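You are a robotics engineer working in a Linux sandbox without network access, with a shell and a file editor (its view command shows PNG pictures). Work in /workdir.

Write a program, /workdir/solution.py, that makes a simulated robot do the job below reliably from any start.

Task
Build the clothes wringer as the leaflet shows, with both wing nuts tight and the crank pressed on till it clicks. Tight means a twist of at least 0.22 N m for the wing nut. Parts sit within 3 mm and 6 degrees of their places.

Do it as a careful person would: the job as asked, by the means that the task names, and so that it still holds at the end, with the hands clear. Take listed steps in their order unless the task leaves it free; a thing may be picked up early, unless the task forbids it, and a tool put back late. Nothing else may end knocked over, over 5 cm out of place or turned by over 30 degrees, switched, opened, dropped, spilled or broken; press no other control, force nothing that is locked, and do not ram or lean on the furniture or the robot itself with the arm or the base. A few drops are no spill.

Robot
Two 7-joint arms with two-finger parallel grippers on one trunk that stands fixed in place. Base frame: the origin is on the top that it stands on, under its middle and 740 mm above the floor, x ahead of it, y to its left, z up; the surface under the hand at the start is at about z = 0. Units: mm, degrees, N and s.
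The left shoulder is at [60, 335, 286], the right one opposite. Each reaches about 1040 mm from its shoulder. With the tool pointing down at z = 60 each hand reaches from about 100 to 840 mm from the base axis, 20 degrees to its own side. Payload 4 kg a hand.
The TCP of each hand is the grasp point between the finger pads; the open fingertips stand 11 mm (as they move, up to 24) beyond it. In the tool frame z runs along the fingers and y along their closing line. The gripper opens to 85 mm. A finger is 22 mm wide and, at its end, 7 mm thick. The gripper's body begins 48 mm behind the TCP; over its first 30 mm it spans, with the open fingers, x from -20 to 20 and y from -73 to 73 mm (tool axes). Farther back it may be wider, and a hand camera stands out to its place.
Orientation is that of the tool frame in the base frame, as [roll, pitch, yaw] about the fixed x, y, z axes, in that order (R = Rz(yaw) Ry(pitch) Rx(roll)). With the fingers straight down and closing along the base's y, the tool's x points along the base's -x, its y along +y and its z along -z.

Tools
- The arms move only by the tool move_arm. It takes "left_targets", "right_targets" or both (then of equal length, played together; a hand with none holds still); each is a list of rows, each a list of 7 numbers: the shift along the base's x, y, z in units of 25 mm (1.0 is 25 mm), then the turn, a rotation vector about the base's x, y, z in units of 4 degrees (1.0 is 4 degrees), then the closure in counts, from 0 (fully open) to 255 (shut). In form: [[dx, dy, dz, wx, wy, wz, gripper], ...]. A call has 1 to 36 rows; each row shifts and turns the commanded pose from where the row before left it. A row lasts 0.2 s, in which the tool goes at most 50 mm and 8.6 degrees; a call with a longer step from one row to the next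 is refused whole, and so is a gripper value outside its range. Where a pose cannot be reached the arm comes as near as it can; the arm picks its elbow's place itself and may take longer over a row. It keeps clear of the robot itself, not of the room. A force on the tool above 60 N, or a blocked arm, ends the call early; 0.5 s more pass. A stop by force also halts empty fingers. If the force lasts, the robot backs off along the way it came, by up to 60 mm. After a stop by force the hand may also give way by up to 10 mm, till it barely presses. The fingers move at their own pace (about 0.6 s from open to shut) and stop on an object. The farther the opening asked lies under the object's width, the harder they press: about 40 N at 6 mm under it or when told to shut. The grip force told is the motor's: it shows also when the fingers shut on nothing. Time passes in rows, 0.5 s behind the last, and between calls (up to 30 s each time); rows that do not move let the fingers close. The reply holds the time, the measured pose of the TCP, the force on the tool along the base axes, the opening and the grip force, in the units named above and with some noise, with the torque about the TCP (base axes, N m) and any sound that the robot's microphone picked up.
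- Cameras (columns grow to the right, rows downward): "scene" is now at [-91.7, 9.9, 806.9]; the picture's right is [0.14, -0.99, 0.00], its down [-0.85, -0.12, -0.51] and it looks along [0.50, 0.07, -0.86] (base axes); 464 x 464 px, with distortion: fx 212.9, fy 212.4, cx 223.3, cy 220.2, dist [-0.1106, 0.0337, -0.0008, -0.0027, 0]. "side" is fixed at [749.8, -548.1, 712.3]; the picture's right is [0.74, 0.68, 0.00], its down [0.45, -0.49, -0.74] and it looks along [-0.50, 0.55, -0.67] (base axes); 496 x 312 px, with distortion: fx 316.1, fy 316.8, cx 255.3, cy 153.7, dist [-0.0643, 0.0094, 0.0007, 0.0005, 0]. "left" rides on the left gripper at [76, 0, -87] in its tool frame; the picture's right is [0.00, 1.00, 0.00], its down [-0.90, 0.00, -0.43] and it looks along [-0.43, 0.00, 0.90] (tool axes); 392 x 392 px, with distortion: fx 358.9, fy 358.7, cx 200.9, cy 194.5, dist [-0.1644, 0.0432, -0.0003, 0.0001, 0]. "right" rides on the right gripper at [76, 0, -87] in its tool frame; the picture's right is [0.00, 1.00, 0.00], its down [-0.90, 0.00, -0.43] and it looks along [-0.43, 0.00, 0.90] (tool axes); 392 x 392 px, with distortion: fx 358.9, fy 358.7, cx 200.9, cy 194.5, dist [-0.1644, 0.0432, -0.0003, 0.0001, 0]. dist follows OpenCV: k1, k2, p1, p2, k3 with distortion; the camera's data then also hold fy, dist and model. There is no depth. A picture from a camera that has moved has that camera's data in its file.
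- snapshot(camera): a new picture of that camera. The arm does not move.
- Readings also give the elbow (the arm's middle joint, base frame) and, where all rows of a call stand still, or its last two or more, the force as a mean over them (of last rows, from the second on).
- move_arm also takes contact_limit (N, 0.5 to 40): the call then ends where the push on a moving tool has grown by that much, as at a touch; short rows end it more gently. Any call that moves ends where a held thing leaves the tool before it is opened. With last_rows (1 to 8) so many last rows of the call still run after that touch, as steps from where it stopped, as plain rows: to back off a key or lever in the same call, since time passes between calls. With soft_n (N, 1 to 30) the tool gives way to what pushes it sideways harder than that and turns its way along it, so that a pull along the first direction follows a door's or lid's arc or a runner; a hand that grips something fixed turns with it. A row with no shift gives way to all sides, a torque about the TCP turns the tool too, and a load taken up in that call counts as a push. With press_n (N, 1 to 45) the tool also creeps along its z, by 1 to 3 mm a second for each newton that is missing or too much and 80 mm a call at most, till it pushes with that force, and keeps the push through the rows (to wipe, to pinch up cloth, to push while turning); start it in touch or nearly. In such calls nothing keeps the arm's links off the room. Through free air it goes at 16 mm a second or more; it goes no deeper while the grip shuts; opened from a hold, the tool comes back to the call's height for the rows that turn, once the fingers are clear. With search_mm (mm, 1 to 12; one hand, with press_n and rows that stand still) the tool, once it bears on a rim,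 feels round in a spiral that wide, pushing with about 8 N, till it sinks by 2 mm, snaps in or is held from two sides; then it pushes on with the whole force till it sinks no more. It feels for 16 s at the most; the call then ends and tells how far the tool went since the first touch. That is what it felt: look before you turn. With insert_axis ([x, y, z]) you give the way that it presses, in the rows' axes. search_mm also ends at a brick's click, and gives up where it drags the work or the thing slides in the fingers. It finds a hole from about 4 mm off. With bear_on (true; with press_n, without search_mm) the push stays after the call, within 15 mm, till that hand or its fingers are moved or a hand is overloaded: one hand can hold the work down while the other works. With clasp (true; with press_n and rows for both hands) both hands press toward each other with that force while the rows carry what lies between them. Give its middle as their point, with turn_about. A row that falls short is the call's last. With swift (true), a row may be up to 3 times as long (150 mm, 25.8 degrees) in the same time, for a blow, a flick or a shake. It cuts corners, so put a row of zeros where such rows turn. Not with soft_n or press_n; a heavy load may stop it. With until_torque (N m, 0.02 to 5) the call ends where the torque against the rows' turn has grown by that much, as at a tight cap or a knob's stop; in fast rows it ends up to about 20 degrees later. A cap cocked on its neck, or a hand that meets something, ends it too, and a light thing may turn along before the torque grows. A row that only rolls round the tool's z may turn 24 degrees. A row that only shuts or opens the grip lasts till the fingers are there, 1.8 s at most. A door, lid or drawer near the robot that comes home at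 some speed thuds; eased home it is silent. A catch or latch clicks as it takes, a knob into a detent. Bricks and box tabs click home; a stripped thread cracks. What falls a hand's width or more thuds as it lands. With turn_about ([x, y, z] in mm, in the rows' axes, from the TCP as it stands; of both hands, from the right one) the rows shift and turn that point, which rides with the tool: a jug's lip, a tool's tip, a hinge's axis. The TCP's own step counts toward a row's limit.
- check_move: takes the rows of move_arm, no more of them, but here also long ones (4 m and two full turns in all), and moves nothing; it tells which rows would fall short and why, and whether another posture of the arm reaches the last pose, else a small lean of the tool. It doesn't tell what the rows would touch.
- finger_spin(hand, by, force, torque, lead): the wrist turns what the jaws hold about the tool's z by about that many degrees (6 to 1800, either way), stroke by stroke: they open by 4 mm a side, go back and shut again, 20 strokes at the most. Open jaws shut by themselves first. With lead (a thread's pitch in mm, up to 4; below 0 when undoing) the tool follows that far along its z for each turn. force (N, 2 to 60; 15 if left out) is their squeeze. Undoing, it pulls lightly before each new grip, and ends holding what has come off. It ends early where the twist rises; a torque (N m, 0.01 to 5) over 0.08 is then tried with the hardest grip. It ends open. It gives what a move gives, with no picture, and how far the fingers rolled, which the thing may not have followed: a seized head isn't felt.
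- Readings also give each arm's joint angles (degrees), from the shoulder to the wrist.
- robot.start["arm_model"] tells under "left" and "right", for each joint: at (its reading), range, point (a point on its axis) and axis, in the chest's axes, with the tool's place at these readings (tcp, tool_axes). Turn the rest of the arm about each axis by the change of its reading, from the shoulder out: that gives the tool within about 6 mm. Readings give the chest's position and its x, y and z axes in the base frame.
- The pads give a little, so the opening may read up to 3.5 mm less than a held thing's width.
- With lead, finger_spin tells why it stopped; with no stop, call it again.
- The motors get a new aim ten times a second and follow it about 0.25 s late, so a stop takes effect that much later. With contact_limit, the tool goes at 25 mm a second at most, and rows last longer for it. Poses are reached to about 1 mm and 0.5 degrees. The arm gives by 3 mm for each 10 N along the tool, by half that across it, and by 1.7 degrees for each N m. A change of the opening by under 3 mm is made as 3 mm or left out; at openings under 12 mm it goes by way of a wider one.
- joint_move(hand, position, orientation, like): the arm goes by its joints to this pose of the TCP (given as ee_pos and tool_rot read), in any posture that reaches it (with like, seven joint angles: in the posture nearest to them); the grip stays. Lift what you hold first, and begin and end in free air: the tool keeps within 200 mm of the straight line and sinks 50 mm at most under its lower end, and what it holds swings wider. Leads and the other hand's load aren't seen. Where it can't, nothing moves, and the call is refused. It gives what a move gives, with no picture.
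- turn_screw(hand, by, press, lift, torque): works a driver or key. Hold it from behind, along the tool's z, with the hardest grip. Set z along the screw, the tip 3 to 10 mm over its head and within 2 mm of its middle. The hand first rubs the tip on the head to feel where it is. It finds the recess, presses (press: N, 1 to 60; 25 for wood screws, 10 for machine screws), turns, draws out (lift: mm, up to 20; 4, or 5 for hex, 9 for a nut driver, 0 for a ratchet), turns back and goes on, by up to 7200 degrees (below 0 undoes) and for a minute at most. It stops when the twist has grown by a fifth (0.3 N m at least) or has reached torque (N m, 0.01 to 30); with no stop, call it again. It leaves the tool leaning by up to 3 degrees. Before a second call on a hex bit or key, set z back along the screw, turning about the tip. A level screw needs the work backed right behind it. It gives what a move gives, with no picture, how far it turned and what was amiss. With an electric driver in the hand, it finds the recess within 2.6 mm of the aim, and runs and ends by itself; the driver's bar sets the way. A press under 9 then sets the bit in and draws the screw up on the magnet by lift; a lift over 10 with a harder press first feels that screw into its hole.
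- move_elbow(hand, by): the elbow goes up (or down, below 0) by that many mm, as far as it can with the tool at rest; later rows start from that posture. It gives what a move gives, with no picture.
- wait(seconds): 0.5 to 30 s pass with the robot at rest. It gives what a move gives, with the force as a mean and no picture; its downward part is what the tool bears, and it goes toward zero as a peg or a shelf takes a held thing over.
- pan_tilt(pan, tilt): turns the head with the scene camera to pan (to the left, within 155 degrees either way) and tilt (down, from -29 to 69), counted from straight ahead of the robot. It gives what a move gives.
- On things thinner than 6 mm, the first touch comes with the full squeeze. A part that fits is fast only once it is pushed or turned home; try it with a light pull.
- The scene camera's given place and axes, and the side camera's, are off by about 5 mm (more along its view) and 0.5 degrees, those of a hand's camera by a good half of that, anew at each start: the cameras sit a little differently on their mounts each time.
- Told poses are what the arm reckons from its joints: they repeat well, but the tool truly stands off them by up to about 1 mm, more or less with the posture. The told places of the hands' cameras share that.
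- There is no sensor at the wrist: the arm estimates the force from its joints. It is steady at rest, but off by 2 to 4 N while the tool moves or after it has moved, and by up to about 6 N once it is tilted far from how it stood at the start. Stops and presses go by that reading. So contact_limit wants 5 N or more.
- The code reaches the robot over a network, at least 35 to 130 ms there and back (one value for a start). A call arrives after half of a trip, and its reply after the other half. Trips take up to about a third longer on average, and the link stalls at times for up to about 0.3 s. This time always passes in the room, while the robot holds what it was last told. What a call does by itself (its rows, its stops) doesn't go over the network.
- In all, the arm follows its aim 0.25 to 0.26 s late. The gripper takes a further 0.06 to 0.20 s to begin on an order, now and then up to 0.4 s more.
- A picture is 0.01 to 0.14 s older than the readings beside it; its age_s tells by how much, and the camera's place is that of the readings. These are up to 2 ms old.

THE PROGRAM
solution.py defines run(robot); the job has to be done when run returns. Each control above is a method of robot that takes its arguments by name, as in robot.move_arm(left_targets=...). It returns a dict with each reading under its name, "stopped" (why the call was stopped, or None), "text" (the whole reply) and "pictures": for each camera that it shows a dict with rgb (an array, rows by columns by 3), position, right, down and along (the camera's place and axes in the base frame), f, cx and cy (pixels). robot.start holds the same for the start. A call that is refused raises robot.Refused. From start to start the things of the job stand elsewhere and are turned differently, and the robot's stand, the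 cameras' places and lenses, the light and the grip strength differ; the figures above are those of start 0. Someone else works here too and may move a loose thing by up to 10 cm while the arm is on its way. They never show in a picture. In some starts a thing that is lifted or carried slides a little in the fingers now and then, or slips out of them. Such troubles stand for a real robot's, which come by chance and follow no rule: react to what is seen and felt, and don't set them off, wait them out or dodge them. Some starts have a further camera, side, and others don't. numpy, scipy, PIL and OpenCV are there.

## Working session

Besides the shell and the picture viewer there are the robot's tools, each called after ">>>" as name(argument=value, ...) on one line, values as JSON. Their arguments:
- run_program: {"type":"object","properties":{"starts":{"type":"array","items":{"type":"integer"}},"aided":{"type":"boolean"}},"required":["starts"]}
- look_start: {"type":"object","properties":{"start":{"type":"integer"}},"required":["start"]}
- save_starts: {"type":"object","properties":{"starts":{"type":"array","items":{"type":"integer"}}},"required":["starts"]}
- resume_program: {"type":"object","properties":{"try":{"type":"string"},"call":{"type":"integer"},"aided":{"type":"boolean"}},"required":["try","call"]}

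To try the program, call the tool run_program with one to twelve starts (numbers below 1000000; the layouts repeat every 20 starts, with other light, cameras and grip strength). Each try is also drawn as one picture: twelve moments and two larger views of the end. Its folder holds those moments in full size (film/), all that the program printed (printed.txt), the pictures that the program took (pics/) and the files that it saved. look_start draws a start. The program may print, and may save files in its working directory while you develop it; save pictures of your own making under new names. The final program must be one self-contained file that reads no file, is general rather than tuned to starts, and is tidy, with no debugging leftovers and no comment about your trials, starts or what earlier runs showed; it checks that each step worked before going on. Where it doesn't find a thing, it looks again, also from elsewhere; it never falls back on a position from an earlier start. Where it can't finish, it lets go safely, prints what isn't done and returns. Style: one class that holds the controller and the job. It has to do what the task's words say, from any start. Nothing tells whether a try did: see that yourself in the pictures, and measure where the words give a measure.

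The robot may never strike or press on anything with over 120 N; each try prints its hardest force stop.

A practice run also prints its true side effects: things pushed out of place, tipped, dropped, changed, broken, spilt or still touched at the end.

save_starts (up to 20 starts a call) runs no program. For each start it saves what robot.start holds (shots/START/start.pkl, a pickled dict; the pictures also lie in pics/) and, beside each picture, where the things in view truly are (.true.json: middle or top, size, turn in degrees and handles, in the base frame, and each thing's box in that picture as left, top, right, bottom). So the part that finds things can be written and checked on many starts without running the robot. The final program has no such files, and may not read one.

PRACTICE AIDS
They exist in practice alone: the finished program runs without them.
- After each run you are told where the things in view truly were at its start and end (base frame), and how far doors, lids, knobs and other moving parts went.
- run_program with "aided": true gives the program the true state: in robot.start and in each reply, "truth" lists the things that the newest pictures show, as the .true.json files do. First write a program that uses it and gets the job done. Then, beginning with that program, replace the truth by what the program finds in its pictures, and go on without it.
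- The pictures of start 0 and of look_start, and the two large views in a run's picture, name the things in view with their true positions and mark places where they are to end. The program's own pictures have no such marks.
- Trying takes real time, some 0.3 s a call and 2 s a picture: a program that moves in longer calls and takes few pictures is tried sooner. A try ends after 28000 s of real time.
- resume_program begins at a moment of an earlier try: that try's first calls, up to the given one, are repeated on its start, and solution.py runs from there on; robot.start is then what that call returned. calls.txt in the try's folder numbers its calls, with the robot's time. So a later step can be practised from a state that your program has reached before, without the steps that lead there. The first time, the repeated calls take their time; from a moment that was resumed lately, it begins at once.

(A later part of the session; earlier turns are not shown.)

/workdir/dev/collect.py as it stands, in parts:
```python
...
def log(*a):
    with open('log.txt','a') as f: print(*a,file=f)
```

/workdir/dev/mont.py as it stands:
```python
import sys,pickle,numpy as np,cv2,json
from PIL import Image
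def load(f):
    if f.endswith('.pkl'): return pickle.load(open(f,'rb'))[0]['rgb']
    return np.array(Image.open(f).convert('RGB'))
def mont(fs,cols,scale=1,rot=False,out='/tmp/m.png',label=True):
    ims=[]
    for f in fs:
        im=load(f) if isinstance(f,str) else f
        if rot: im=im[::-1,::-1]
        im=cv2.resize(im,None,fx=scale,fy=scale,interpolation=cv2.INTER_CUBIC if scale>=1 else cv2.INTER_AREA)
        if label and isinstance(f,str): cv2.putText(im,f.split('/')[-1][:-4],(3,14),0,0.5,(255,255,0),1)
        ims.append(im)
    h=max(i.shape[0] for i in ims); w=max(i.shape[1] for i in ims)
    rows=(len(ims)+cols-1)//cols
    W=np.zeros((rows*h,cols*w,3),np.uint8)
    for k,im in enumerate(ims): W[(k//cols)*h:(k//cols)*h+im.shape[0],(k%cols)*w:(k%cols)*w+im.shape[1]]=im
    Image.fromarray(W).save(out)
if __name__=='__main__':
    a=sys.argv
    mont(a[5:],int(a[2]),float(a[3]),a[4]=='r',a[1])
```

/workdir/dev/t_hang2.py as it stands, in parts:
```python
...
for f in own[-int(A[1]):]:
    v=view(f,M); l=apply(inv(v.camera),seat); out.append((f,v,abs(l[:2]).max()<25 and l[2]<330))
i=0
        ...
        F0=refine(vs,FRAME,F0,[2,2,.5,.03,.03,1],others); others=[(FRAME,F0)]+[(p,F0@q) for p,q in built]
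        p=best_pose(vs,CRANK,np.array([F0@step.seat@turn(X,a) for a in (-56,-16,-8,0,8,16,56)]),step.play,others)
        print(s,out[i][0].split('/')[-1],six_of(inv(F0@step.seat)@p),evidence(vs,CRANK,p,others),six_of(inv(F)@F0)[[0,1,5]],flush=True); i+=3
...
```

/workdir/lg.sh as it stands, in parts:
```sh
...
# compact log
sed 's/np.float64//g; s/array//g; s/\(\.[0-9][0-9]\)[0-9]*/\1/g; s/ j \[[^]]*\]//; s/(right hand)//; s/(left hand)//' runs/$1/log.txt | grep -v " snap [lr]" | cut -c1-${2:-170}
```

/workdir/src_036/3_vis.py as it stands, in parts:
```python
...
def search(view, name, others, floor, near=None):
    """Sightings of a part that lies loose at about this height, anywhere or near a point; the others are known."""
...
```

View /tmp/m.png

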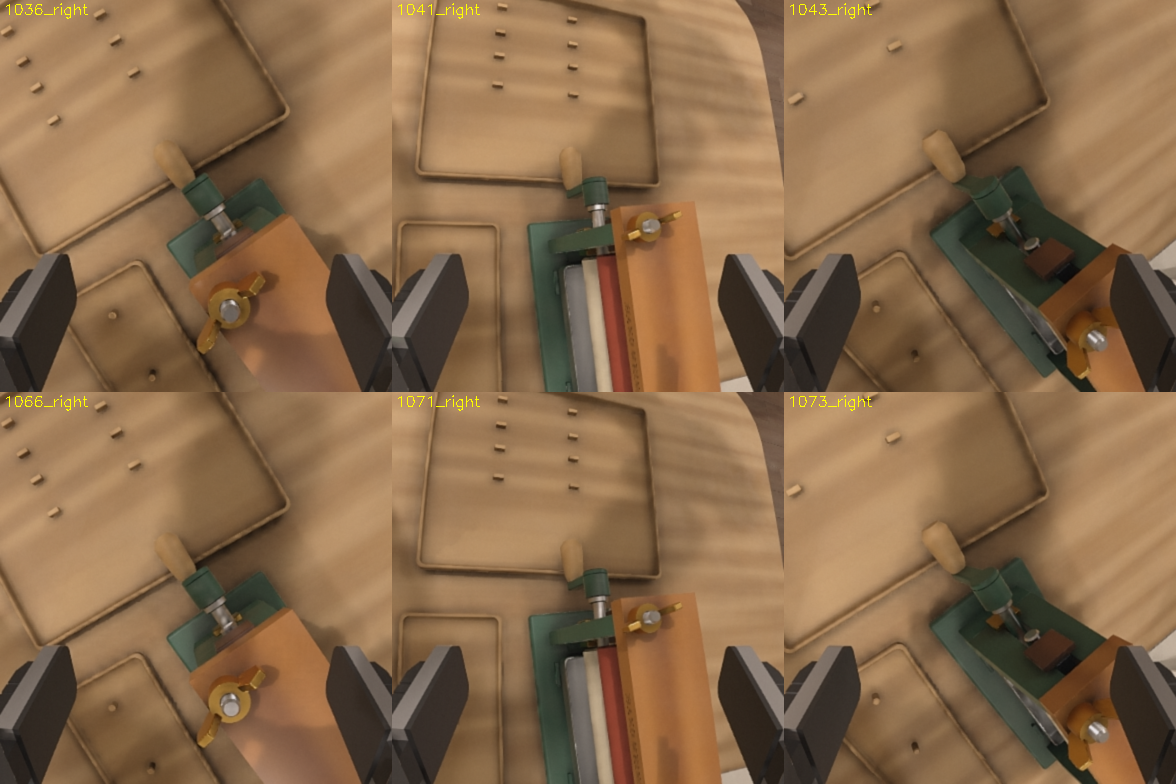

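```bash
cd /workdir; sed -i 's/abs(l\[:2\]).max()<25 and l\[2\]<330/abs(l[:2]).max()<25 and l[2]<380/; s/(-56,-16,-8,0,8,16,56)/range(-96,97,8)/' dev/t_hang2.py; OMP_NUM_THREADS=1 python3 dev/t_hang2.py 307 18
```

```text
307 978_right.png [-0.63 -1.03 -0.01 -4.95 -0.06 -0.06] [  0.82   0.93 672.  ] [-0.98  1.21  0.33]
307 1036_right.png [-0.48 -0.59 -0.02  5.67 -0.28  0.13] [  0.76   0.9  699.  ] [-1.13  0.87  0.45]
307 1066_right.png [-1.06 -0.72 -0.21  5.09 -0.65  0.54] [  0.78   0.89 700.  ] [-1.08  0.98  0.43]
307 1117_right.png [-1.36 -1.13 -0.1   5.65 -1.13 -0.12] [  0.75   0.86 664.  ] [-0.13  1.    0.59]
```

```bash
cd /workdir; sed -n 59,135p runs/036_start316/calls.txt | awk '{printf "%s:%s:%s  ", $1,$2,$4} END{print ""}'; cd runs/036_start316/pics; L=$(ls | grep png | sort -n | sed -n 16,60p); echo $L; python3 ../../../dev/mont.py /tmp/m.png 6 0.62 n $(echo "$L" | head -30)
```

```text
59:114.4:snapshot  60:116.7:move_arm  61:116.8:snapshot  62:119.2:move_arm  63:119.3:snapshot  64:138.4:move_arm  65:143.6:move_arm  66:144.5:move_elbow  67:145.5:move_arm  68:150.6:move_arm  69:151.4:move_elbow  70:153.6:move_arm  71:153.7:snapshot  72:155.2:move_arm  73:156.6:move_arm  74:157.6:move_arm  75:157.7:snapshot  76:161.2:move_arm  77:163.0:move_arm  78:163.1:snapshot  79:164.7:move_arm  80:166.1:move_arm  81:168.1:move_arm  82:170.4:move_arm  83:172.0:move_arm  84:173.4:move_arm  85:178.3:move_arm  86:179.2:move_elbow  87:180.2:move_arm  88:180.2:snapshot  89:182.2:move_arm  90:183.1:move_elbow  91:184.1:move_arm  92:184.2:snapshot  93:186.3:move_arm  94:187.2:move_elbow  95:188.2:move_arm  96:188.3:snapshot  97:189.5:move_arm  98:193.2:move_arm  99:194.1:move_elbow  100:195.1:move_arm  101:196.7:move_arm  102:197.6:move_elbow  103:198.5:move_arm  104:198.6:snapshot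  105:200.6:move_arm  106:201.5:move_elbow  107:202.5:move_arm  108:202.6:snapshot  109:230.4:move_arm  110:233.0:move_arm  111:233.9:move_elbow  112:234.9:move_arm  113:238.3:move_arm  114:239.2:move_elbow  115:240.8:move_arm  116:240.8:snapshot  117:242.5:move_arm  118:242.5:snapshot  119:244.5:move_arm  120:244.6:snapshot  121:250.2:move_arm  122:254.0:move_arm  123:254.8:move_elbow  124:255.8:move_arm  125:258.4:move_arm  126:259.3:move_elbow  127:261.1:move_arm  128:261.2:snapshot  129:262.9:move_arm  130:263.0:snapshot  131:264.8:move_arm  132:264.9:snapshot  133:283.0:move_arm  134:287.1:move_arm  135:288.0:move_elbow  
073_left.png 075_left.png 077_left.png 087_right.png 091_right.png 095_right.png 107_right.png 111_right.png 115_right.png 124_left.png 128_left.png 137_right.png 139_right.png 142_right.png 151_left.png 153_left.png 155_left.png 161_left.png 165_left.png 169_left.png 177_left.png 188_left.png 192_left.png 201_right.png 205_right.png 209_right.png 218_left.png 220_left.png 222_left.png 232_right.png 234_right.png 236_right.png 242_right.png 246_right.png 249_right.png 262_right.png 266_right.png 270_right.png 279_left.png 283_left.png 292_right.png 294_right.png 296_right.png 301_right.png 303_right.png
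```

View /tmp/m.png

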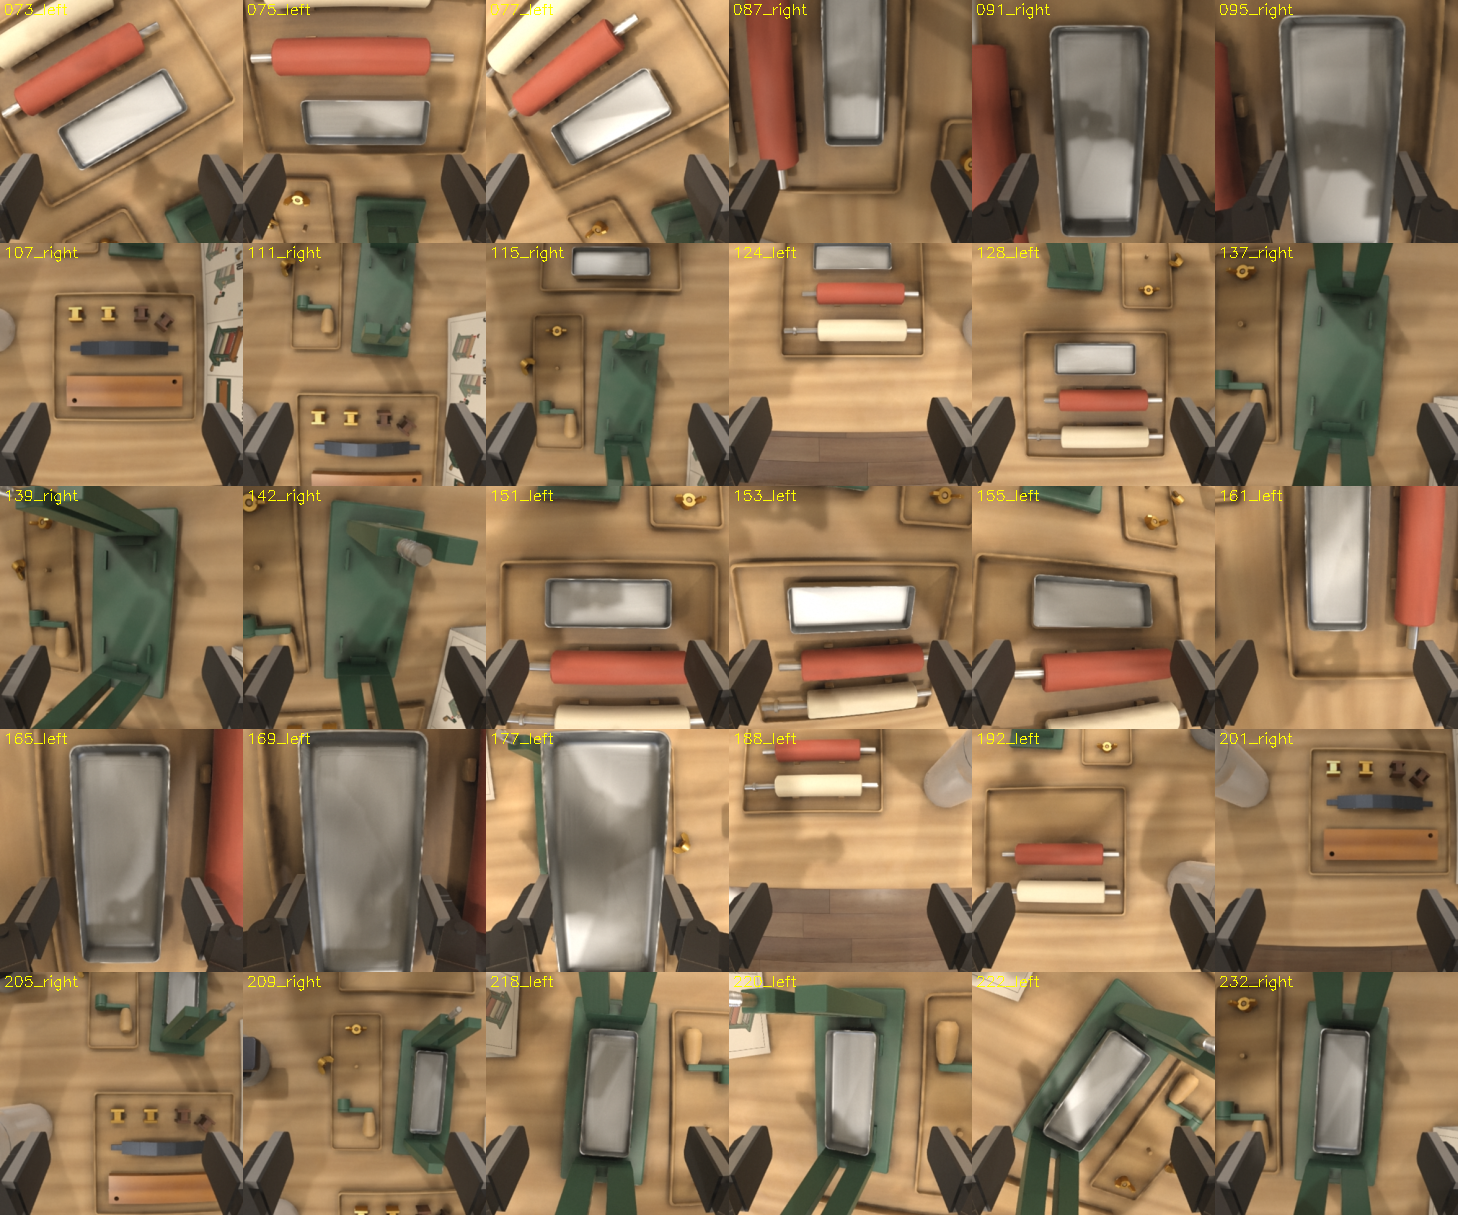

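```bash
cd /workdir; cat > dev/t_grip.py <<'E'
import sys,re,glob
for D in sorted(glob.glob('runs/03[25]_start*')):
    cur=None; res={}; name=None
    for l in open(D+'/log.txt'):
        if l.startswith('plan '): name=' '.join(l.split()[1:3]).rstrip('0123456789. ')
        if l.startswith('held'): cur=res.setdefault(name,[])
        m=re.search(r' o ([\d.]+) ([-\d.]+) j',l)
        if m and cur is not None:
            f=float(m[2])
            if f<3: cur=None
            else: cur.append((f,float(m[1])))
    print(D[5:],' '.join(f"{k[:4]}:{min(v)[0]:.0f}-{max(v)[0]:.0f}"+(f"(o{v[0][1]})" if 'pan' in k else '') for k,v in res.items() if v))
E
python3 dev/t_grip.py; grep -h -B4 "TROUBLE.*slipped" runs/03[2-5]_start*/log.txt | cut -c1-260 | sed 's/np.float64//g' | head -40
```

```text
032_start80 drip:17-17(o58.0) bear:28-29 cran:27-29 top :28-29 pres:28-29 leaf:28-29 top :28-29 wing:28-29 cran:6-28
032_start81 drip:18-19(o58.0) bear:30-31 cran:30-31 top :30-31 pres:30-31 leaf:30-31 top :30-31 wing:29-30 cran:6-31
032_start83 drip:19-20(o58.0) bear:32-34 cran:33-34 top :32-34 pres:23-27 leaf:33-34 top :33-34 wing:22-34 cran:32-34
032_start84 drip:18-19(o57.9) bear:30-31 cran:30-31 top :30-30 pres:30-31 leaf:30-31 top :30-31 wing:23-31 cran:29-31
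032_start86 drip:20-21(o57.9) bear:30-35 cran:34-35 top :34-35 pres:27-28 leaf:34-35 top :34-35 wing:27-29 cran:8-36
032_start87 drip:18-19(o58.0) bear:25-26 cran:28-30 top :29-30 pres:25-26 leaf:32-33 top :32-33 wing:25-26 cran:18-33
032_start89 drip:17-18(o58.0) bear:23-24 cran:23-24 top :23-24 pres:23-24 leaf:23-24 top :23-24 wing:23-24 cran:7-24
032_start90 drip:20-21(o57.9) bear:25-36 cran:35-36 top :34-36 pres:28-32 leaf:35-36 top :35-36 wing:27-29 cran:8-36
032_start92 drip:17-18(o58.1) bear:28-30 cran:29-30 top :29-29 pres:28-30 leaf:29-30 top :29-30 wing:28-31 cran:9-30
032_start93 drip:17-18(o58.1) bear:30-31 cran:30-30 top :30-31 pres:30-31 leaf:30-31 top :30-31 wing:23-31 cran:29-31
032_start96 drip:17-18(o58.7) bear:37-38 cran:37-38 top :37-37 pres:36-37 leaf:37-38 top :37-38 wing:31-38 cran:30-39
032_start98 drip:20-21(o58.0) bear:25-30 cran:32-33 top :32-34 pres:25-29 leaf:31-32 top :33-34 wing:24-33 cran:32-34
035_start200 drip:18-18(o57.9) bear:25-26 cran:25-26 top :25-26 pres:24-26 leaf:25-26 top :25-26 wing:25-25 cran:31-32
035_start201 drip:17-19(o58.1) bear:36-38 cran:37-38 top :37-38 pres:36-38 leaf:36-38 top :37-38 wing:36-38 cran:37-38
035_start202 drip:20-21(o58.1) bear:41-42 cran:41-42 top :41-42 pres:42-42 leaf:42-43 top :42-43 wing:41-43 cran:42-44
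035_start203 drip:18-20(o57.9) bear:31-32 cran:31-32 top :31-32 pres:30-32 leaf:35-36 top :35-36 wing:30-32 cran:39-40
035_start205 drip:17-18(o58.1) bear:22-23 cran:28-29 top :28-29 pres:22-24 leaf:28-29 top :28-29 wing:19-23 cran:28-30
035_start206 drip:18-19(o58.1) bear:27-28 cran:30-31 top :30-31 pres:23-24 leaf:30-32 top :30-31 wing:23-33 cran:38-39
035_start208 drip:18-20(o58.0) bear:23-25 cran:26-27 top :26-27 pres:20-21 leaf:25-26 top :26-28 wing:20-21 cran:33-34
035_start209 drip:17-18(o58.1) bear:28-29 cran:28-29 top :28-29 pres:28-29 leaf:28-30 top :28-29 wing:28-29 cran:28-29
035_start210 drip:18-19(o58.4) bear:24-25 cran:26-27 top :26-27 pres:20-21 leaf:26-28 top :26-27 wing:23-29 cran:33-34
035_start212 drip:17-18(o58.0) bear:28-30 cran:32-33 top :32-33 pres:28-30 leaf:36-37 top :36-36 wing:27-30 cran:36-37
035_start213 drip:18-18(o57.9) bear:36-38 cran:36-38 top :36-38 pres:36-37 leaf:37-38 top :37-38 wing:30-38 cran:37-38
035_start217 drip:17-18(o58.1) bear:27-28 cran:27-28 top :27-28 pres:24-25 leaf:27-28 top :27-28 wing:24-30 cran:34-36
#829 t1797/2823 6 l [517.1 97.9 92. ] [163.6 24.4 -11.2] F [14.66 -2.51 -1.58] T [-0.06 -0.03 0.32] o 23.9 27.5 j [17 56 3 65 -21 83 -1]
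#830 t1798/2828 6 l [515. 98.4 92.4] [163.7 24. -11.2] F [18.38 -3.68 -2.88] T [-0.19 -0.13 0.26] o 23.9 28.0 j [17 55 3 66 -21 82 0]
#831 t1800/2832 6 l [511. 98.7 92.8] [163.7 24. -11.1] F [18.16 -1.67 -0.87] T [-0.3 -0.17 0.43] o 23.9 27.3 j [17 54 3 67 -21 82 0]
#832 t1803/2839 6 l [507.6 99. 93.4] [163.5 25. -11.2] F [20.3 -4.11 -0.92] T [-0.07 0.46 0.28] o 18.1 5.9 j [17 55 3 67 -21 83 0]
TROUBLE crank it slipped out of the fingers
--
#826 t1756/2865 6 l [306.2 261.4 90.9] [-164.1 20.3 107.2] F [-4.69 16.19 6.47] T [0.41 0.23 0.12] o 24.1 30.1 j [2 27 17 133 -41 46 -55]
#827 t1757/2870 6 l [306.8 257.4 90.6] [-164.1 20.2 107.3] F [-4.29 18.43 2.48] T [0.08 0.26 0.14] o 24.1 30.0 j [3 27 16 133 -41 45 -56]
#828 t1759/2876 6 l [307.8 253.6 90.4] [-164.1 20.6 107.4] F [-5.39 20.19 3.3 ] T [-0.14 0.12 0.38] o 23.8 29.2 j [3 27 16 133 -42 45 -56]
#829 t1761/2887 6 l [308. 251.7 91.1] [-164.1 20.9 107.1] F [-7.76 21.8 6.57] T [0.08 -0.22 0.1 ] o 17.6 6.2 j [3 27 16 133 -42 45 -56]
TROUBLE crank it slipped out of the fingers
--
held [-0.49 -0.09 -0.21 -0.14 -0.07 0.06] seen [-0.73 -0.02 0.37 -0.14 -0.38 0.01] 0.83 0.86 TRUE [187.0, -205.0, 15.0] y-90.0 t0 d[-1.3 -1.18 0.12]
#239 t490/849 5 l [196.6 -205.8 64.7] [-180. -10. 179.5] F [-0.6 1.4 -1.7] T [-0.24 0.08 0.16] o 25.5 34.4 j [60 51 -20 78 8 56 103]
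#240 t491/850 3 l [196.2 -205.8 94.3] [-180. -10. 179.6] F [0.3 1.3 -0.1] T [-0.2 0.22 0.19] o 25.5 34.7 j [59 49 -21 76 7 60 103]
#241 t494/855 14 l [221.1 -143.1 95.4] [178.2 -0.1 -105.8] F [2.3 0.1 1.3] T [-0.17 0.33 0.16] o 18.3 0.1 j [72 39 4 92 -5 50 39] stopped in row 11 (left hand): the held thing left the tool; the commanded pose is now the measured one
TROUBLE bearing block it slipped out of the fingers
--
#352 t723/1156 3 l [311.1 285.7 40.4] [180. -9.9 90.5] F [-0.88 1.45 0.8 ] T [-0.1 0.09 0.08] o 25.5 34.0 j [26 29 7 139 21 16 -131]
#353 snap left
held [0.44 0.15 -0.11 -0.16 -0.04 -0.27] seen [-0.01 0.18 0.76 -0.16 -0.14 -0.29] 0.79 0.79 TRUE [310.0, 295.0, 15.0] y0.0 t180 d[-1.41 0.36 0.26]
#354 t725/1159 5 l [311. 285.9 64.7] [180. -10. 90.5] F [0.3 0.7 1.6] T [0.01 0.29 -0.02] o 18.0 0.0 j [25 24 5 138 20 22 -129] stopped in row 5 (left hand): the held thing left the tool; the commanded pose is now the measured one
TROUBLE bearing block it slipped out of the fingers
--
#1125 t2347/3403 6 l [321.9 184.7 90.7] [-163.8 25.1 102.2] F [-1.33 19.3 -0.89] T [-0.36 0.57 -0.29] o 24.0 33.8 j [-1 29 -2 129 -42 41 -62]
#1126 t2349/3408 6 l [322.6 181. 90.5] [-163.7 24.9 102.3] F [-1.9 20.53 -2.34] T [-0.18 0.54 -0.26] o 24.0 34.4 j [0 29 -2 129 -43 41 -63]
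#1127 t2351/3413 6 l [323.2 175.8 90.5] [-163.7 25. 102.4] F [-2.93 20.31 -3.65] T [-0.22 0.36 -0.1 ] o 23.7 33.2 j [0 30 -2 129 -43 41 -63]
#1128 t2352/3418 6 l [322.9 174.4 91.1] [-163.6 25.1 101.9] F [-3.99 24.39 0.61] T [-0.06 0.26 -0.33] o 17.7 7.6 j [0 30 -2 129 -43 41 -63]
TROUBLE crank it slipped out of the fingers
--
#1550 t3179/4344 6 l [325.6 185.7 89.8] [-163.7 28.3 102.1] F [-2.88 16.95 -0.51] T [-0.3 0.14 -0.1 ] o 24.0 33.8 j [6 31 11 130 -51 48 -49]
#1551 t3181/4349 6 l [326.3 182.1 89.7] [-163.7 28.1 102.2] F [-2.88 18.9 -2.47] T [-0.22 0.23 -0.07] o 24.0 34.1 j [7 31 11 130 -51 47 -50]
#1552 t3183/4353 6 l [326.6 177.5 89.9] [-163.7 28.2 102.3] F [-3.09 17.81 -1.96] T [-0.19 0.27 -0.03] o 23.7 33.3 j [8 31 11 130 -52 47 -50]
#1553 t3185/4359 6 l [326.2 174.8 89.9] [-163.5 28.2 102. ] F [-5.22 20.28 1.68] T [0.07 0.22 -0.25] o 17.7 7.5 j [8 31 11 130 -52 47 -51]
TROUBLE crank it slipped out of the fingers
--
#1075 t2123/3479 10 l [384. 193.5 68.1] [-177.6 19.2 55.2] F [9.8 16.2 -4.1] T [-0.07 -0.11 0.03] o 20.4 19.6 j [20 35 16 116 -34 48 -33]
TROUBLE crank the arm did not get there
aside [359.53 243.02 15.64 42.5 -92.11 -92.88] [-15.24 13.78 0. ]
#1076 t2124/3482 10 l [378.4 184.6 155.6] [-177.5 20. 54.8] F [0.3 0.7 -1.4] T [0.06 -0.19 -0.31] o 13.2 0.1 j [24 25 19 111 -28 61 -43] stopped in row 4 (left hand): the held thing left the tool; the commanded pose is now the measured one
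```

```bash
cd /workdir; grep -c SLID runs/03[0-5]_start*/log.txt | grep -v ":0" | tr '\n' ' '; echo; grep -H SLID runs/03[2-5]_start*/log.txt | cut -c6-160 | head -30; grep -H "held thing left" runs/0[23]*/log.txt | grep -v 030_ | awk -F: '{print $1}' | uniq -c | tr '\n' ' '; grep -h '"drip pan", shift' src_0*/2_parts.py src_old/*.py | cut -c1-170
```

```text
runs/030_start40/log.txt:2 runs/030_start43/log.txt:1 runs/030_start59/log.txt:1 runs/030_start62/log.txt:3 runs/031_start61/log.txt:3 runs/031_start63/log.txt:1 runs/031_start64/log.txt:2 runs/031_start67/log.txt:3 runs/031_start69/log.txt:2 runs/031_start70/log.txt:1 runs/031_start72/log.txt:4 runs/031_start73/log.txt:1 runs/032_start80/log.txt:4 runs/032_start81/log.txt:7 runs/032_start83/log.txt:4 runs/032_start84/log.txt:4 runs/032_start86/log.txt:9 runs/032_start87/log.txt:12 runs/032_start89/log.txt:6 runs/032_start90/log.txt:1 runs/032_start92/log.txt:7 runs/032_start93/log.txt:5 runs/032_start96/log.txt:20 runs/032_start98/log.txt:2 runs/034_start87/log.txt:1 runs/035_start206/log.txt:1 runs/035_start208/log.txt:5 runs/035_start209/log.txt:2 runs/035_start212/log.txt:1 runs/035_start213/log.txt:1 runs/035_start217/log.txt:1 
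032_start80/log.txt:watch SLID 1.92 0.48 0.61 TRUE [391.0, 172.0, 272.0] y176.0 t0 d[1.15 -1.37 -1.43]
032_start80/log.txt:watch SLID 4.46 0.32 0.81 TRUE [390.0, 172.0, 276.0] y-95.0 t87 d[-0.42 -0.85 -0.07]
032_start80/log.txt:watch SLID 3.42 0.42 0.83 TRUE [382.0, 31.0, 267.0] y176.0 t3 d[1.12 -0.54 -0.19]
032_start80/log.txt:watch SLID 2.3 0.49 0.69 TRUE [581.0, 180.0, 183.0] y86.0 t94 d[-0.6 -9.97 0.55]
032_start81/log.txt:watch SLID 2.31 0.39 0.67 TRUE [266.0, 313.0, 75.0] y-169.0 t94 d[-1.26 3.23 -0.97]
032_start81/log.txt:watch SLID 2.9 0.36 0.73 TRUE [266.0, 313.0, 74.0] y-169.0 t95 d[-1.23 1.21 -1.33]
032_start81/log.txt:watch SLID 1.23 0.52 0.69 TRUE [269.0, 310.0, 77.0] y-169.0 t92 d[-1.14 4.03 -1.68]
032_start81/log.txt:watch SLID 1.4 0.57 0.71 TRUE [268.0, 310.0, 77.0] y-169.0 t92 d[-1.12 3.67 -1.72]
032_start81/log.txt:watch SLID 1.23 0.51 0.71 TRUE [268.0, 310.0, 78.0] y-169.0 t91 d[-1. 4.26 -1.99]
032_start81/log.txt:watch SLID 1.28 0.62 0.76 TRUE [310.0, 386.0, 45.0] y144.0 t86 d[-0.84 -0.21 -0.56]
032_start81/log.txt:watch SLID 1.38 0.55 0.7 TRUE [268.0, 309.0, 78.0] y-168.0 t92 d[-1.01 3.75 -1.09]
032_start83/log.txt:watch SLID 1.73 0.71 0.86 TRUE [345.0, 62.0, 100.0] y-7.0 t90 d[0.04 0.24 0.19]
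032_start83/log.txt:watch SLID 2.31 0.47 0.77 TRUE [342.0, 231.0, 75.0] y172.0 t94 d[-2.76 2.78 -0.49]
032_start83/log.txt:watch SLID 2.43 0.29 0.56 TRUE [343.0, 231.0, 73.0] y172.0 t98 d[-2.66 0.93 -0.71]
032_start83/log.txt:watch SLID 2.42 0.41 0.68 TRUE [344.0, 231.0, 72.0] y171.0 t99 d[-2.38 -0.08 -0.28]
032_start84/log.txt:watch SLID 6.37 0.31 0.59 TRUE [274.0, -74.0, 267.0] y84.0 t1 d[0.81 -0.62 2.34]
032_start84/log.txt:watch SLID 2.02 0.41 0.74 TRUE [410.0, 102.0, 268.0] y174.0 t95 d[-1.13 -3.59 -0.43]
032_start84/log.txt:watch SLID 3.01 0.32 0.74 TRUE [342.0, 111.0, 67.0] y174.0 t96 d[-1.35 -4.77 -0.21]
032_start84/log.txt:watch SLID 3.86 0.31 0.68 TRUE [343.0, 109.0, 66.0] y174.0 t99 d[-1.41 -7.67 0.33]
032_start86/log.txt:watch SLID 2.37 0.7 0.84 TRUE [249.0, 141.0, 263.0] y95.0 t3 d[-0.82 -1.35 0.66]
032_start86/log.txt:watch SLID 1.22 0.35 0.94 TRUE [231.0, 139.0, 274.0] y-26.0 t1 d[-0.22 0.79 0.59]
032_start86/log.txt:watch SLID 1.78 0.45 0.76 TRUE [288.0, 238.0, 76.0] y-176.0 t94 d[-2.42 3.11 -2.24]
032_start86/log.txt:watch SLID 2.68 0.3 0.81 TRUE [346.0, -331.0, 44.0] y84.0 t90 d[-0.72 -1.49 -0.58]
032_start86/log.txt:watch SLID 2.98 0.5 0.81 TRUE [292.0, 236.0, 75.0] y-176.0 t95 d[-2.46 2.02 -2.12]
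032_start86/log.txt:watch SLID 2.56 0.68 0.86 TRUE [292.0, 241.0, 80.0] y-177.0 t87 d[-1.39 7.22 -2.39]
032_start86/log.txt:watch SLID 1.48 0.41 0.82 TRUE [291.0, 235.0, 77.0] y-176.0 t92 d[-2.85 4.73 -2.32]
032_start86/log.txt:watch SLID 1.29 0.55 0.81 TRUE [290.0, 235.0, 75.0] y-175.0 t92 d[-2.3 3.83 -2.37]
032_start86/log.txt:watch SLID 1.22 0.64 0.79 TRUE [290.0, 235.0, 76.0] y-175.0 t91 d[-2.36 4.72 -2.59]
032_start87/log.txt:watch SLID 2.07 0.52 0.66 TRUE [301.0, 20.0, 273.0] y96.0 t0 d[0.52 1.81 -1.08]
032_start87/log.txt:watch SLID 1.62 0.6 0.8 TRUE [292.0, 116.0, 262.0] y-84.0 t2 d[-0.49 -1.89 -0.19]
      1 runs/023_start12/log.txt       7 runs/023_start26/log.txt       5 runs/023_start3/log.txt       5 runs/023_start9/log.txt       1 runs/024_start9/log.txt       4 runs/025_start9/log.txt       8 runs/026_start9/log.txt       4 runs/027_start20/log.txt       1 runs/027_start24/log.txt       2 runs/027_start30/log.txt       1 runs/027_start32/log.txt       2 runs/027_start36/log.txt       1 runs/027_start38/log.txt       1 runs/027_start45/log.txt       3 runs/027_start66/log.txt       1 runs/028_start45/log.txt       4 runs/031_start63/log.txt       1 runs/031_start65/log.txt       1 runs/031_start67/log.txt       4 runs/032_start80/log.txt       5 runs/032_start81/log.txt       2 runs/032_start83/log.txt       5 runs/032_start84/log.txt       4 runs/032_start86/log.txt       5 runs/032_start87/log.txt       2 runs/032_start89/log.txt       5 runs/032_start90/log.txt       6 runs/032_start92/log.txt       4 runs/032_start93/log.txt       8 runs/032_start96/log.txt       6 runs/032_start98/log.txt       7 runs/035_start200/log.txt       8 runs/035_start201/log.txt       4 runs/035_start202/log.txt       5 runs/035_start203/log.txt       5 runs/035_start205/log.txt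       4 runs/035_start206/log.txt       1 runs/035_start208/log.txt       2 runs/035_start209/log.txt       7 runs/035_start210/log.txt       5 runs/035_start212/log.txt       5 runs/035_start213/log.txt       5 runs/035_start217/log.txt     make_step("drip pan", shift(z=15), make_holds(58, ENDS, 10, range(12, -33, -4), squeeze=3), 7),
    make_step("drip pan", shift(z=15), make_holds(58, ENDS, 10, range(12, -33, -4), squeeze=3), 5),
    make_step("drip pan", shift(z=15), make_holds(58, ENDS, 10, range(12, -33, -4), squeeze=3), 5),
    make_step("drip pan", shift(z=15), make_holds(58, ENDS, 10, range(12, -33, -4), squeeze=3), 5),
    make_step("drip pan", shift(z=15), make_holds(58, ENDS, 10, range(12, -33, -4), squeeze=3), 5, play=LENGTHWISE),
    make_step("drip pan", shift(z=15), make_holds(58, ENDS, 10, range(12, -33, -4), squeeze=3), 5, play=LENGTHWISE),
    make_step("drip pan", shift(z=15), make_holds(58, ENDS, 10, range(12, -33, -4), squeeze=3), 5, play=LENGTHWISE),
    make_step("drip pan", shift(z=15), make_holds(58, ENDS, 10, range(12, -33, -4), squeeze=3), 5, play=LENGTHWISE),
    make_step("drip pan", shift(z=15), make_holds(58, ENDS, 10, range(12, -33, -4), squeeze=3), 5, play=LENGTHWISE),
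```

```bash
cd /workdir; cd runs/036_start316/pics; L=$(ls | grep png | sort -n | sed -n 46,105p); python3 ../../../dev/mont.py /tmp/m.png 9 0.43 n $L
```

```text
(no output)
```

View /tmp/m.png

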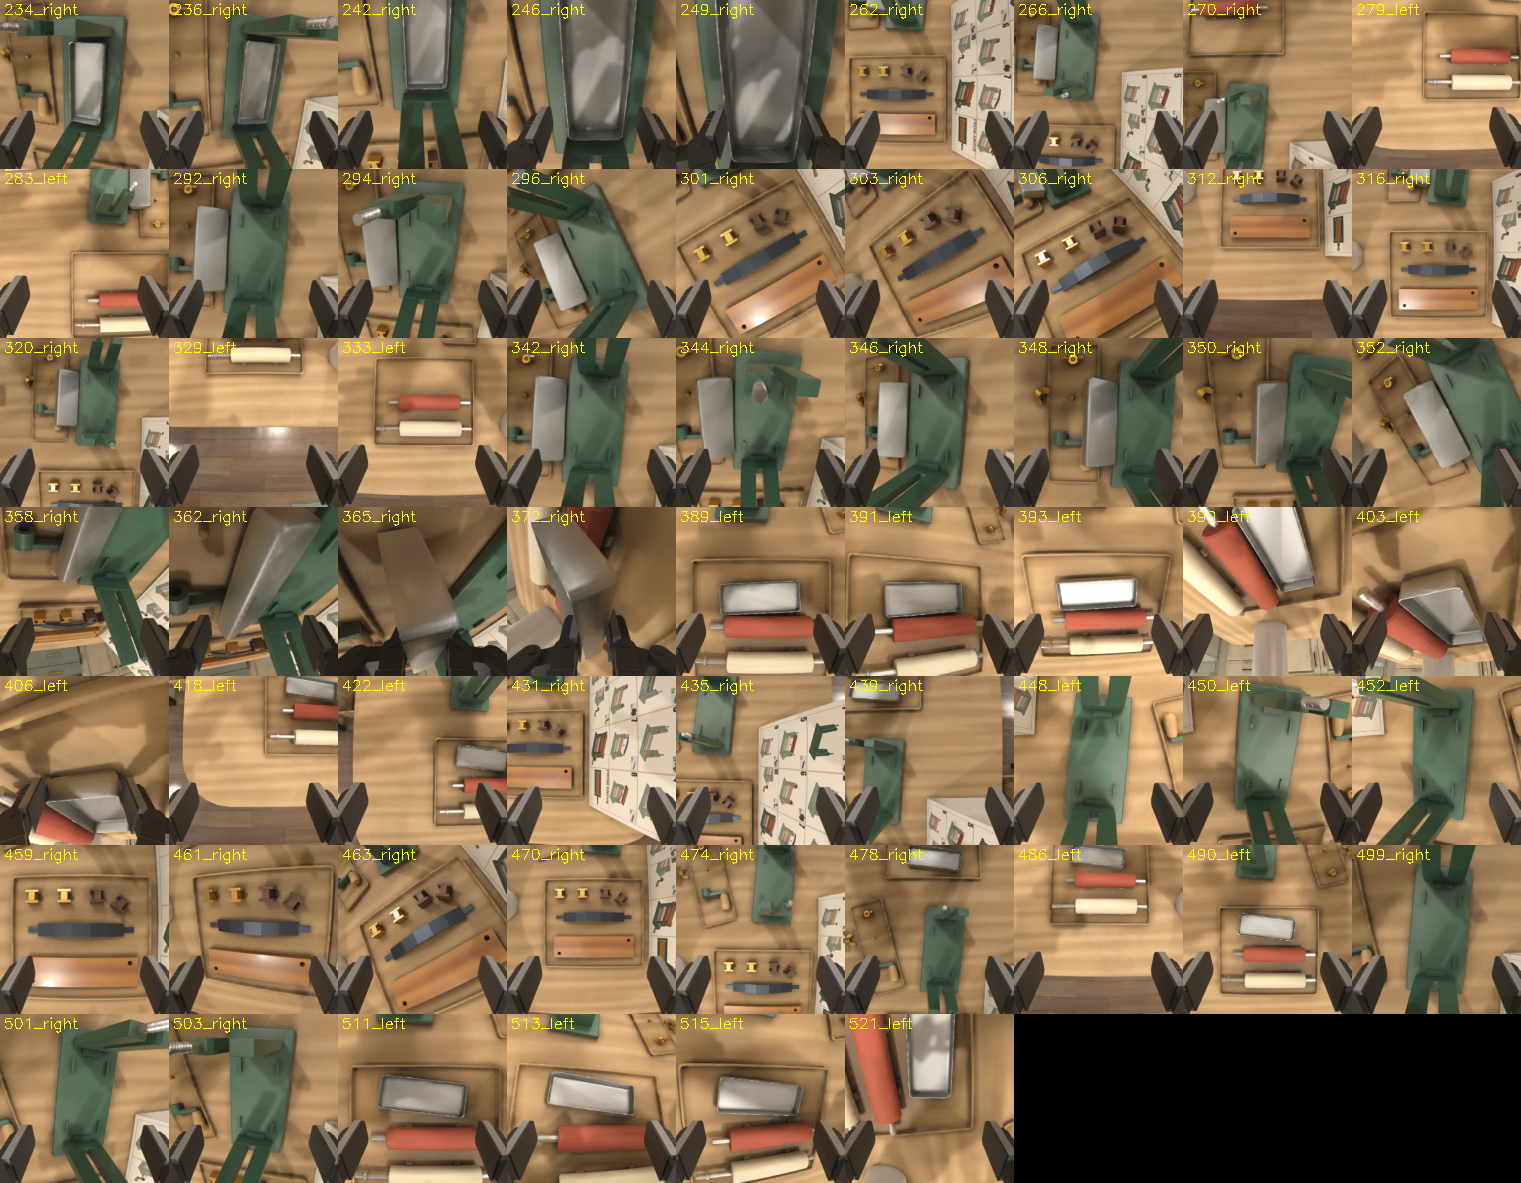

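```bash
cd /workdir; cd runs/036_start315/pics; ls | grep -c png; L=$(ls | grep png | sort -n | sed -n 122,175p); python3 ../../../dev/mont.py /tmp/m.png 9 0.43 n $L
```

```text
243
```

View /tmp/m.png

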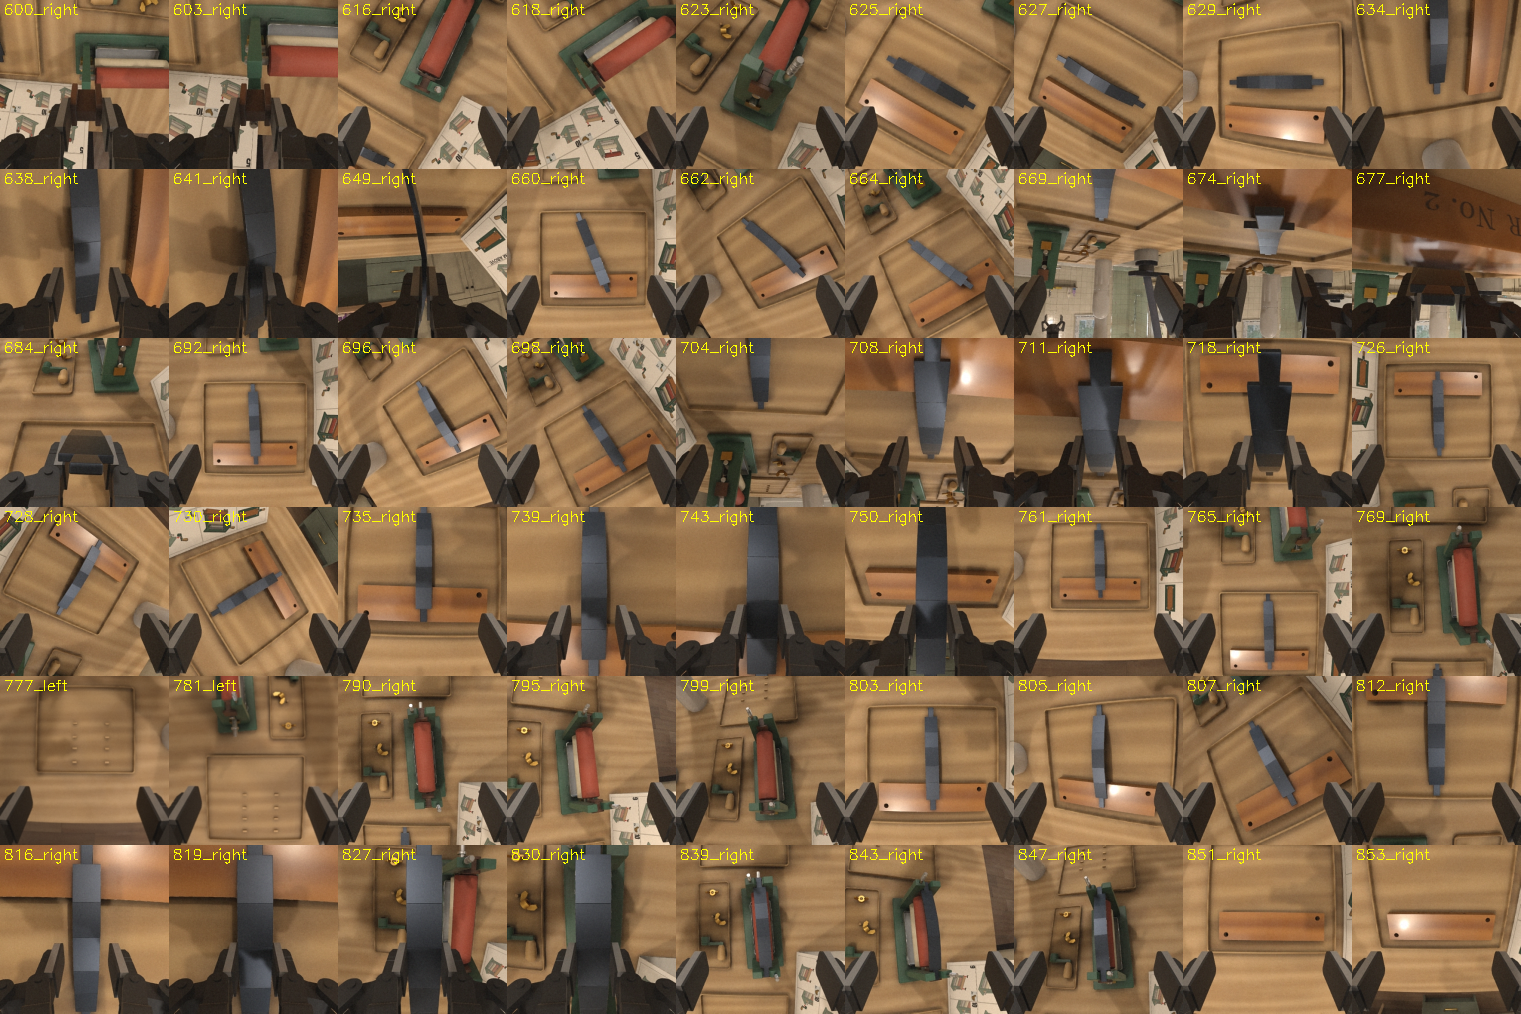

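```bash
cd /workdir; ls; wc -l src/*; diff -r src src_036 | head; cmp solution.py src_036/final.py && echo same; cat mk.sh fin.sh ex.sh
```

```text
dev
dg.sh
ex.sh
fin.sh
lg.sh
mk.sh
pics
pk.sh
runs
shots
solution.py
src
src_023
src_025
src_027
src_030
src_031
src_032
src_035
src_035b
src_036
src_old
start0
tab.py
    88 src/0_dev.py
   116 src/1_geo.py
   360 src/2_parts.py
   380 src/3_vis.py
   771 src/4_ctl.py
    91 src/exp1.py
    19 src/exp2.py
   109 src/exp3.py
    16 src/exp4.py
    34 src/exp5.py
     6 src/exp6.py
    23 src/exp7.py
    18 src/exp8.py
    16 src/exp9.py
  2047 total
Only in src_036: final.py
same
#!/bin/bash
# dev build: mk.sh [resume state file]
cd /workdir/src; (cat 1_geo.py; if [ -n "$1" ]; then echo "RESUME='$1'"; else echo "RESUME=None"; fi; cat 0_dev.py 2_parts.py 3_vis.py 4_ctl.py) > ../solution.py; cd ..; python3 -c "import solution"
#!/bin/bash
# final build: no dev parts
cd /workdir; python3 - <<'P'
out=[]; dedent=False
for f in ('1_geo.py','2_parts.py','3_vis.py','4_ctl.py'):
    for line in open('src/'+f):
        if line.rstrip().endswith('#DEV0'): dedent=True; continue
        if line.rstrip().endswith('#DEV'): continue
        if dedent: line=line[4:]; dedent=False
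        out.append(line)
open('solution.py','w').write(''.join(out))
P
python3 -c "import solution"; grep -n "log(\|DEV\|overlay\|keep(self" solution.py; wc -l solution.py
#!/bin/bash
# experiment build: ex.sh state.pkl expN.py
cd /workdir; ./mk.sh "$1"; cat src/$2 >> solution.py; python3 -c "import solution"
```

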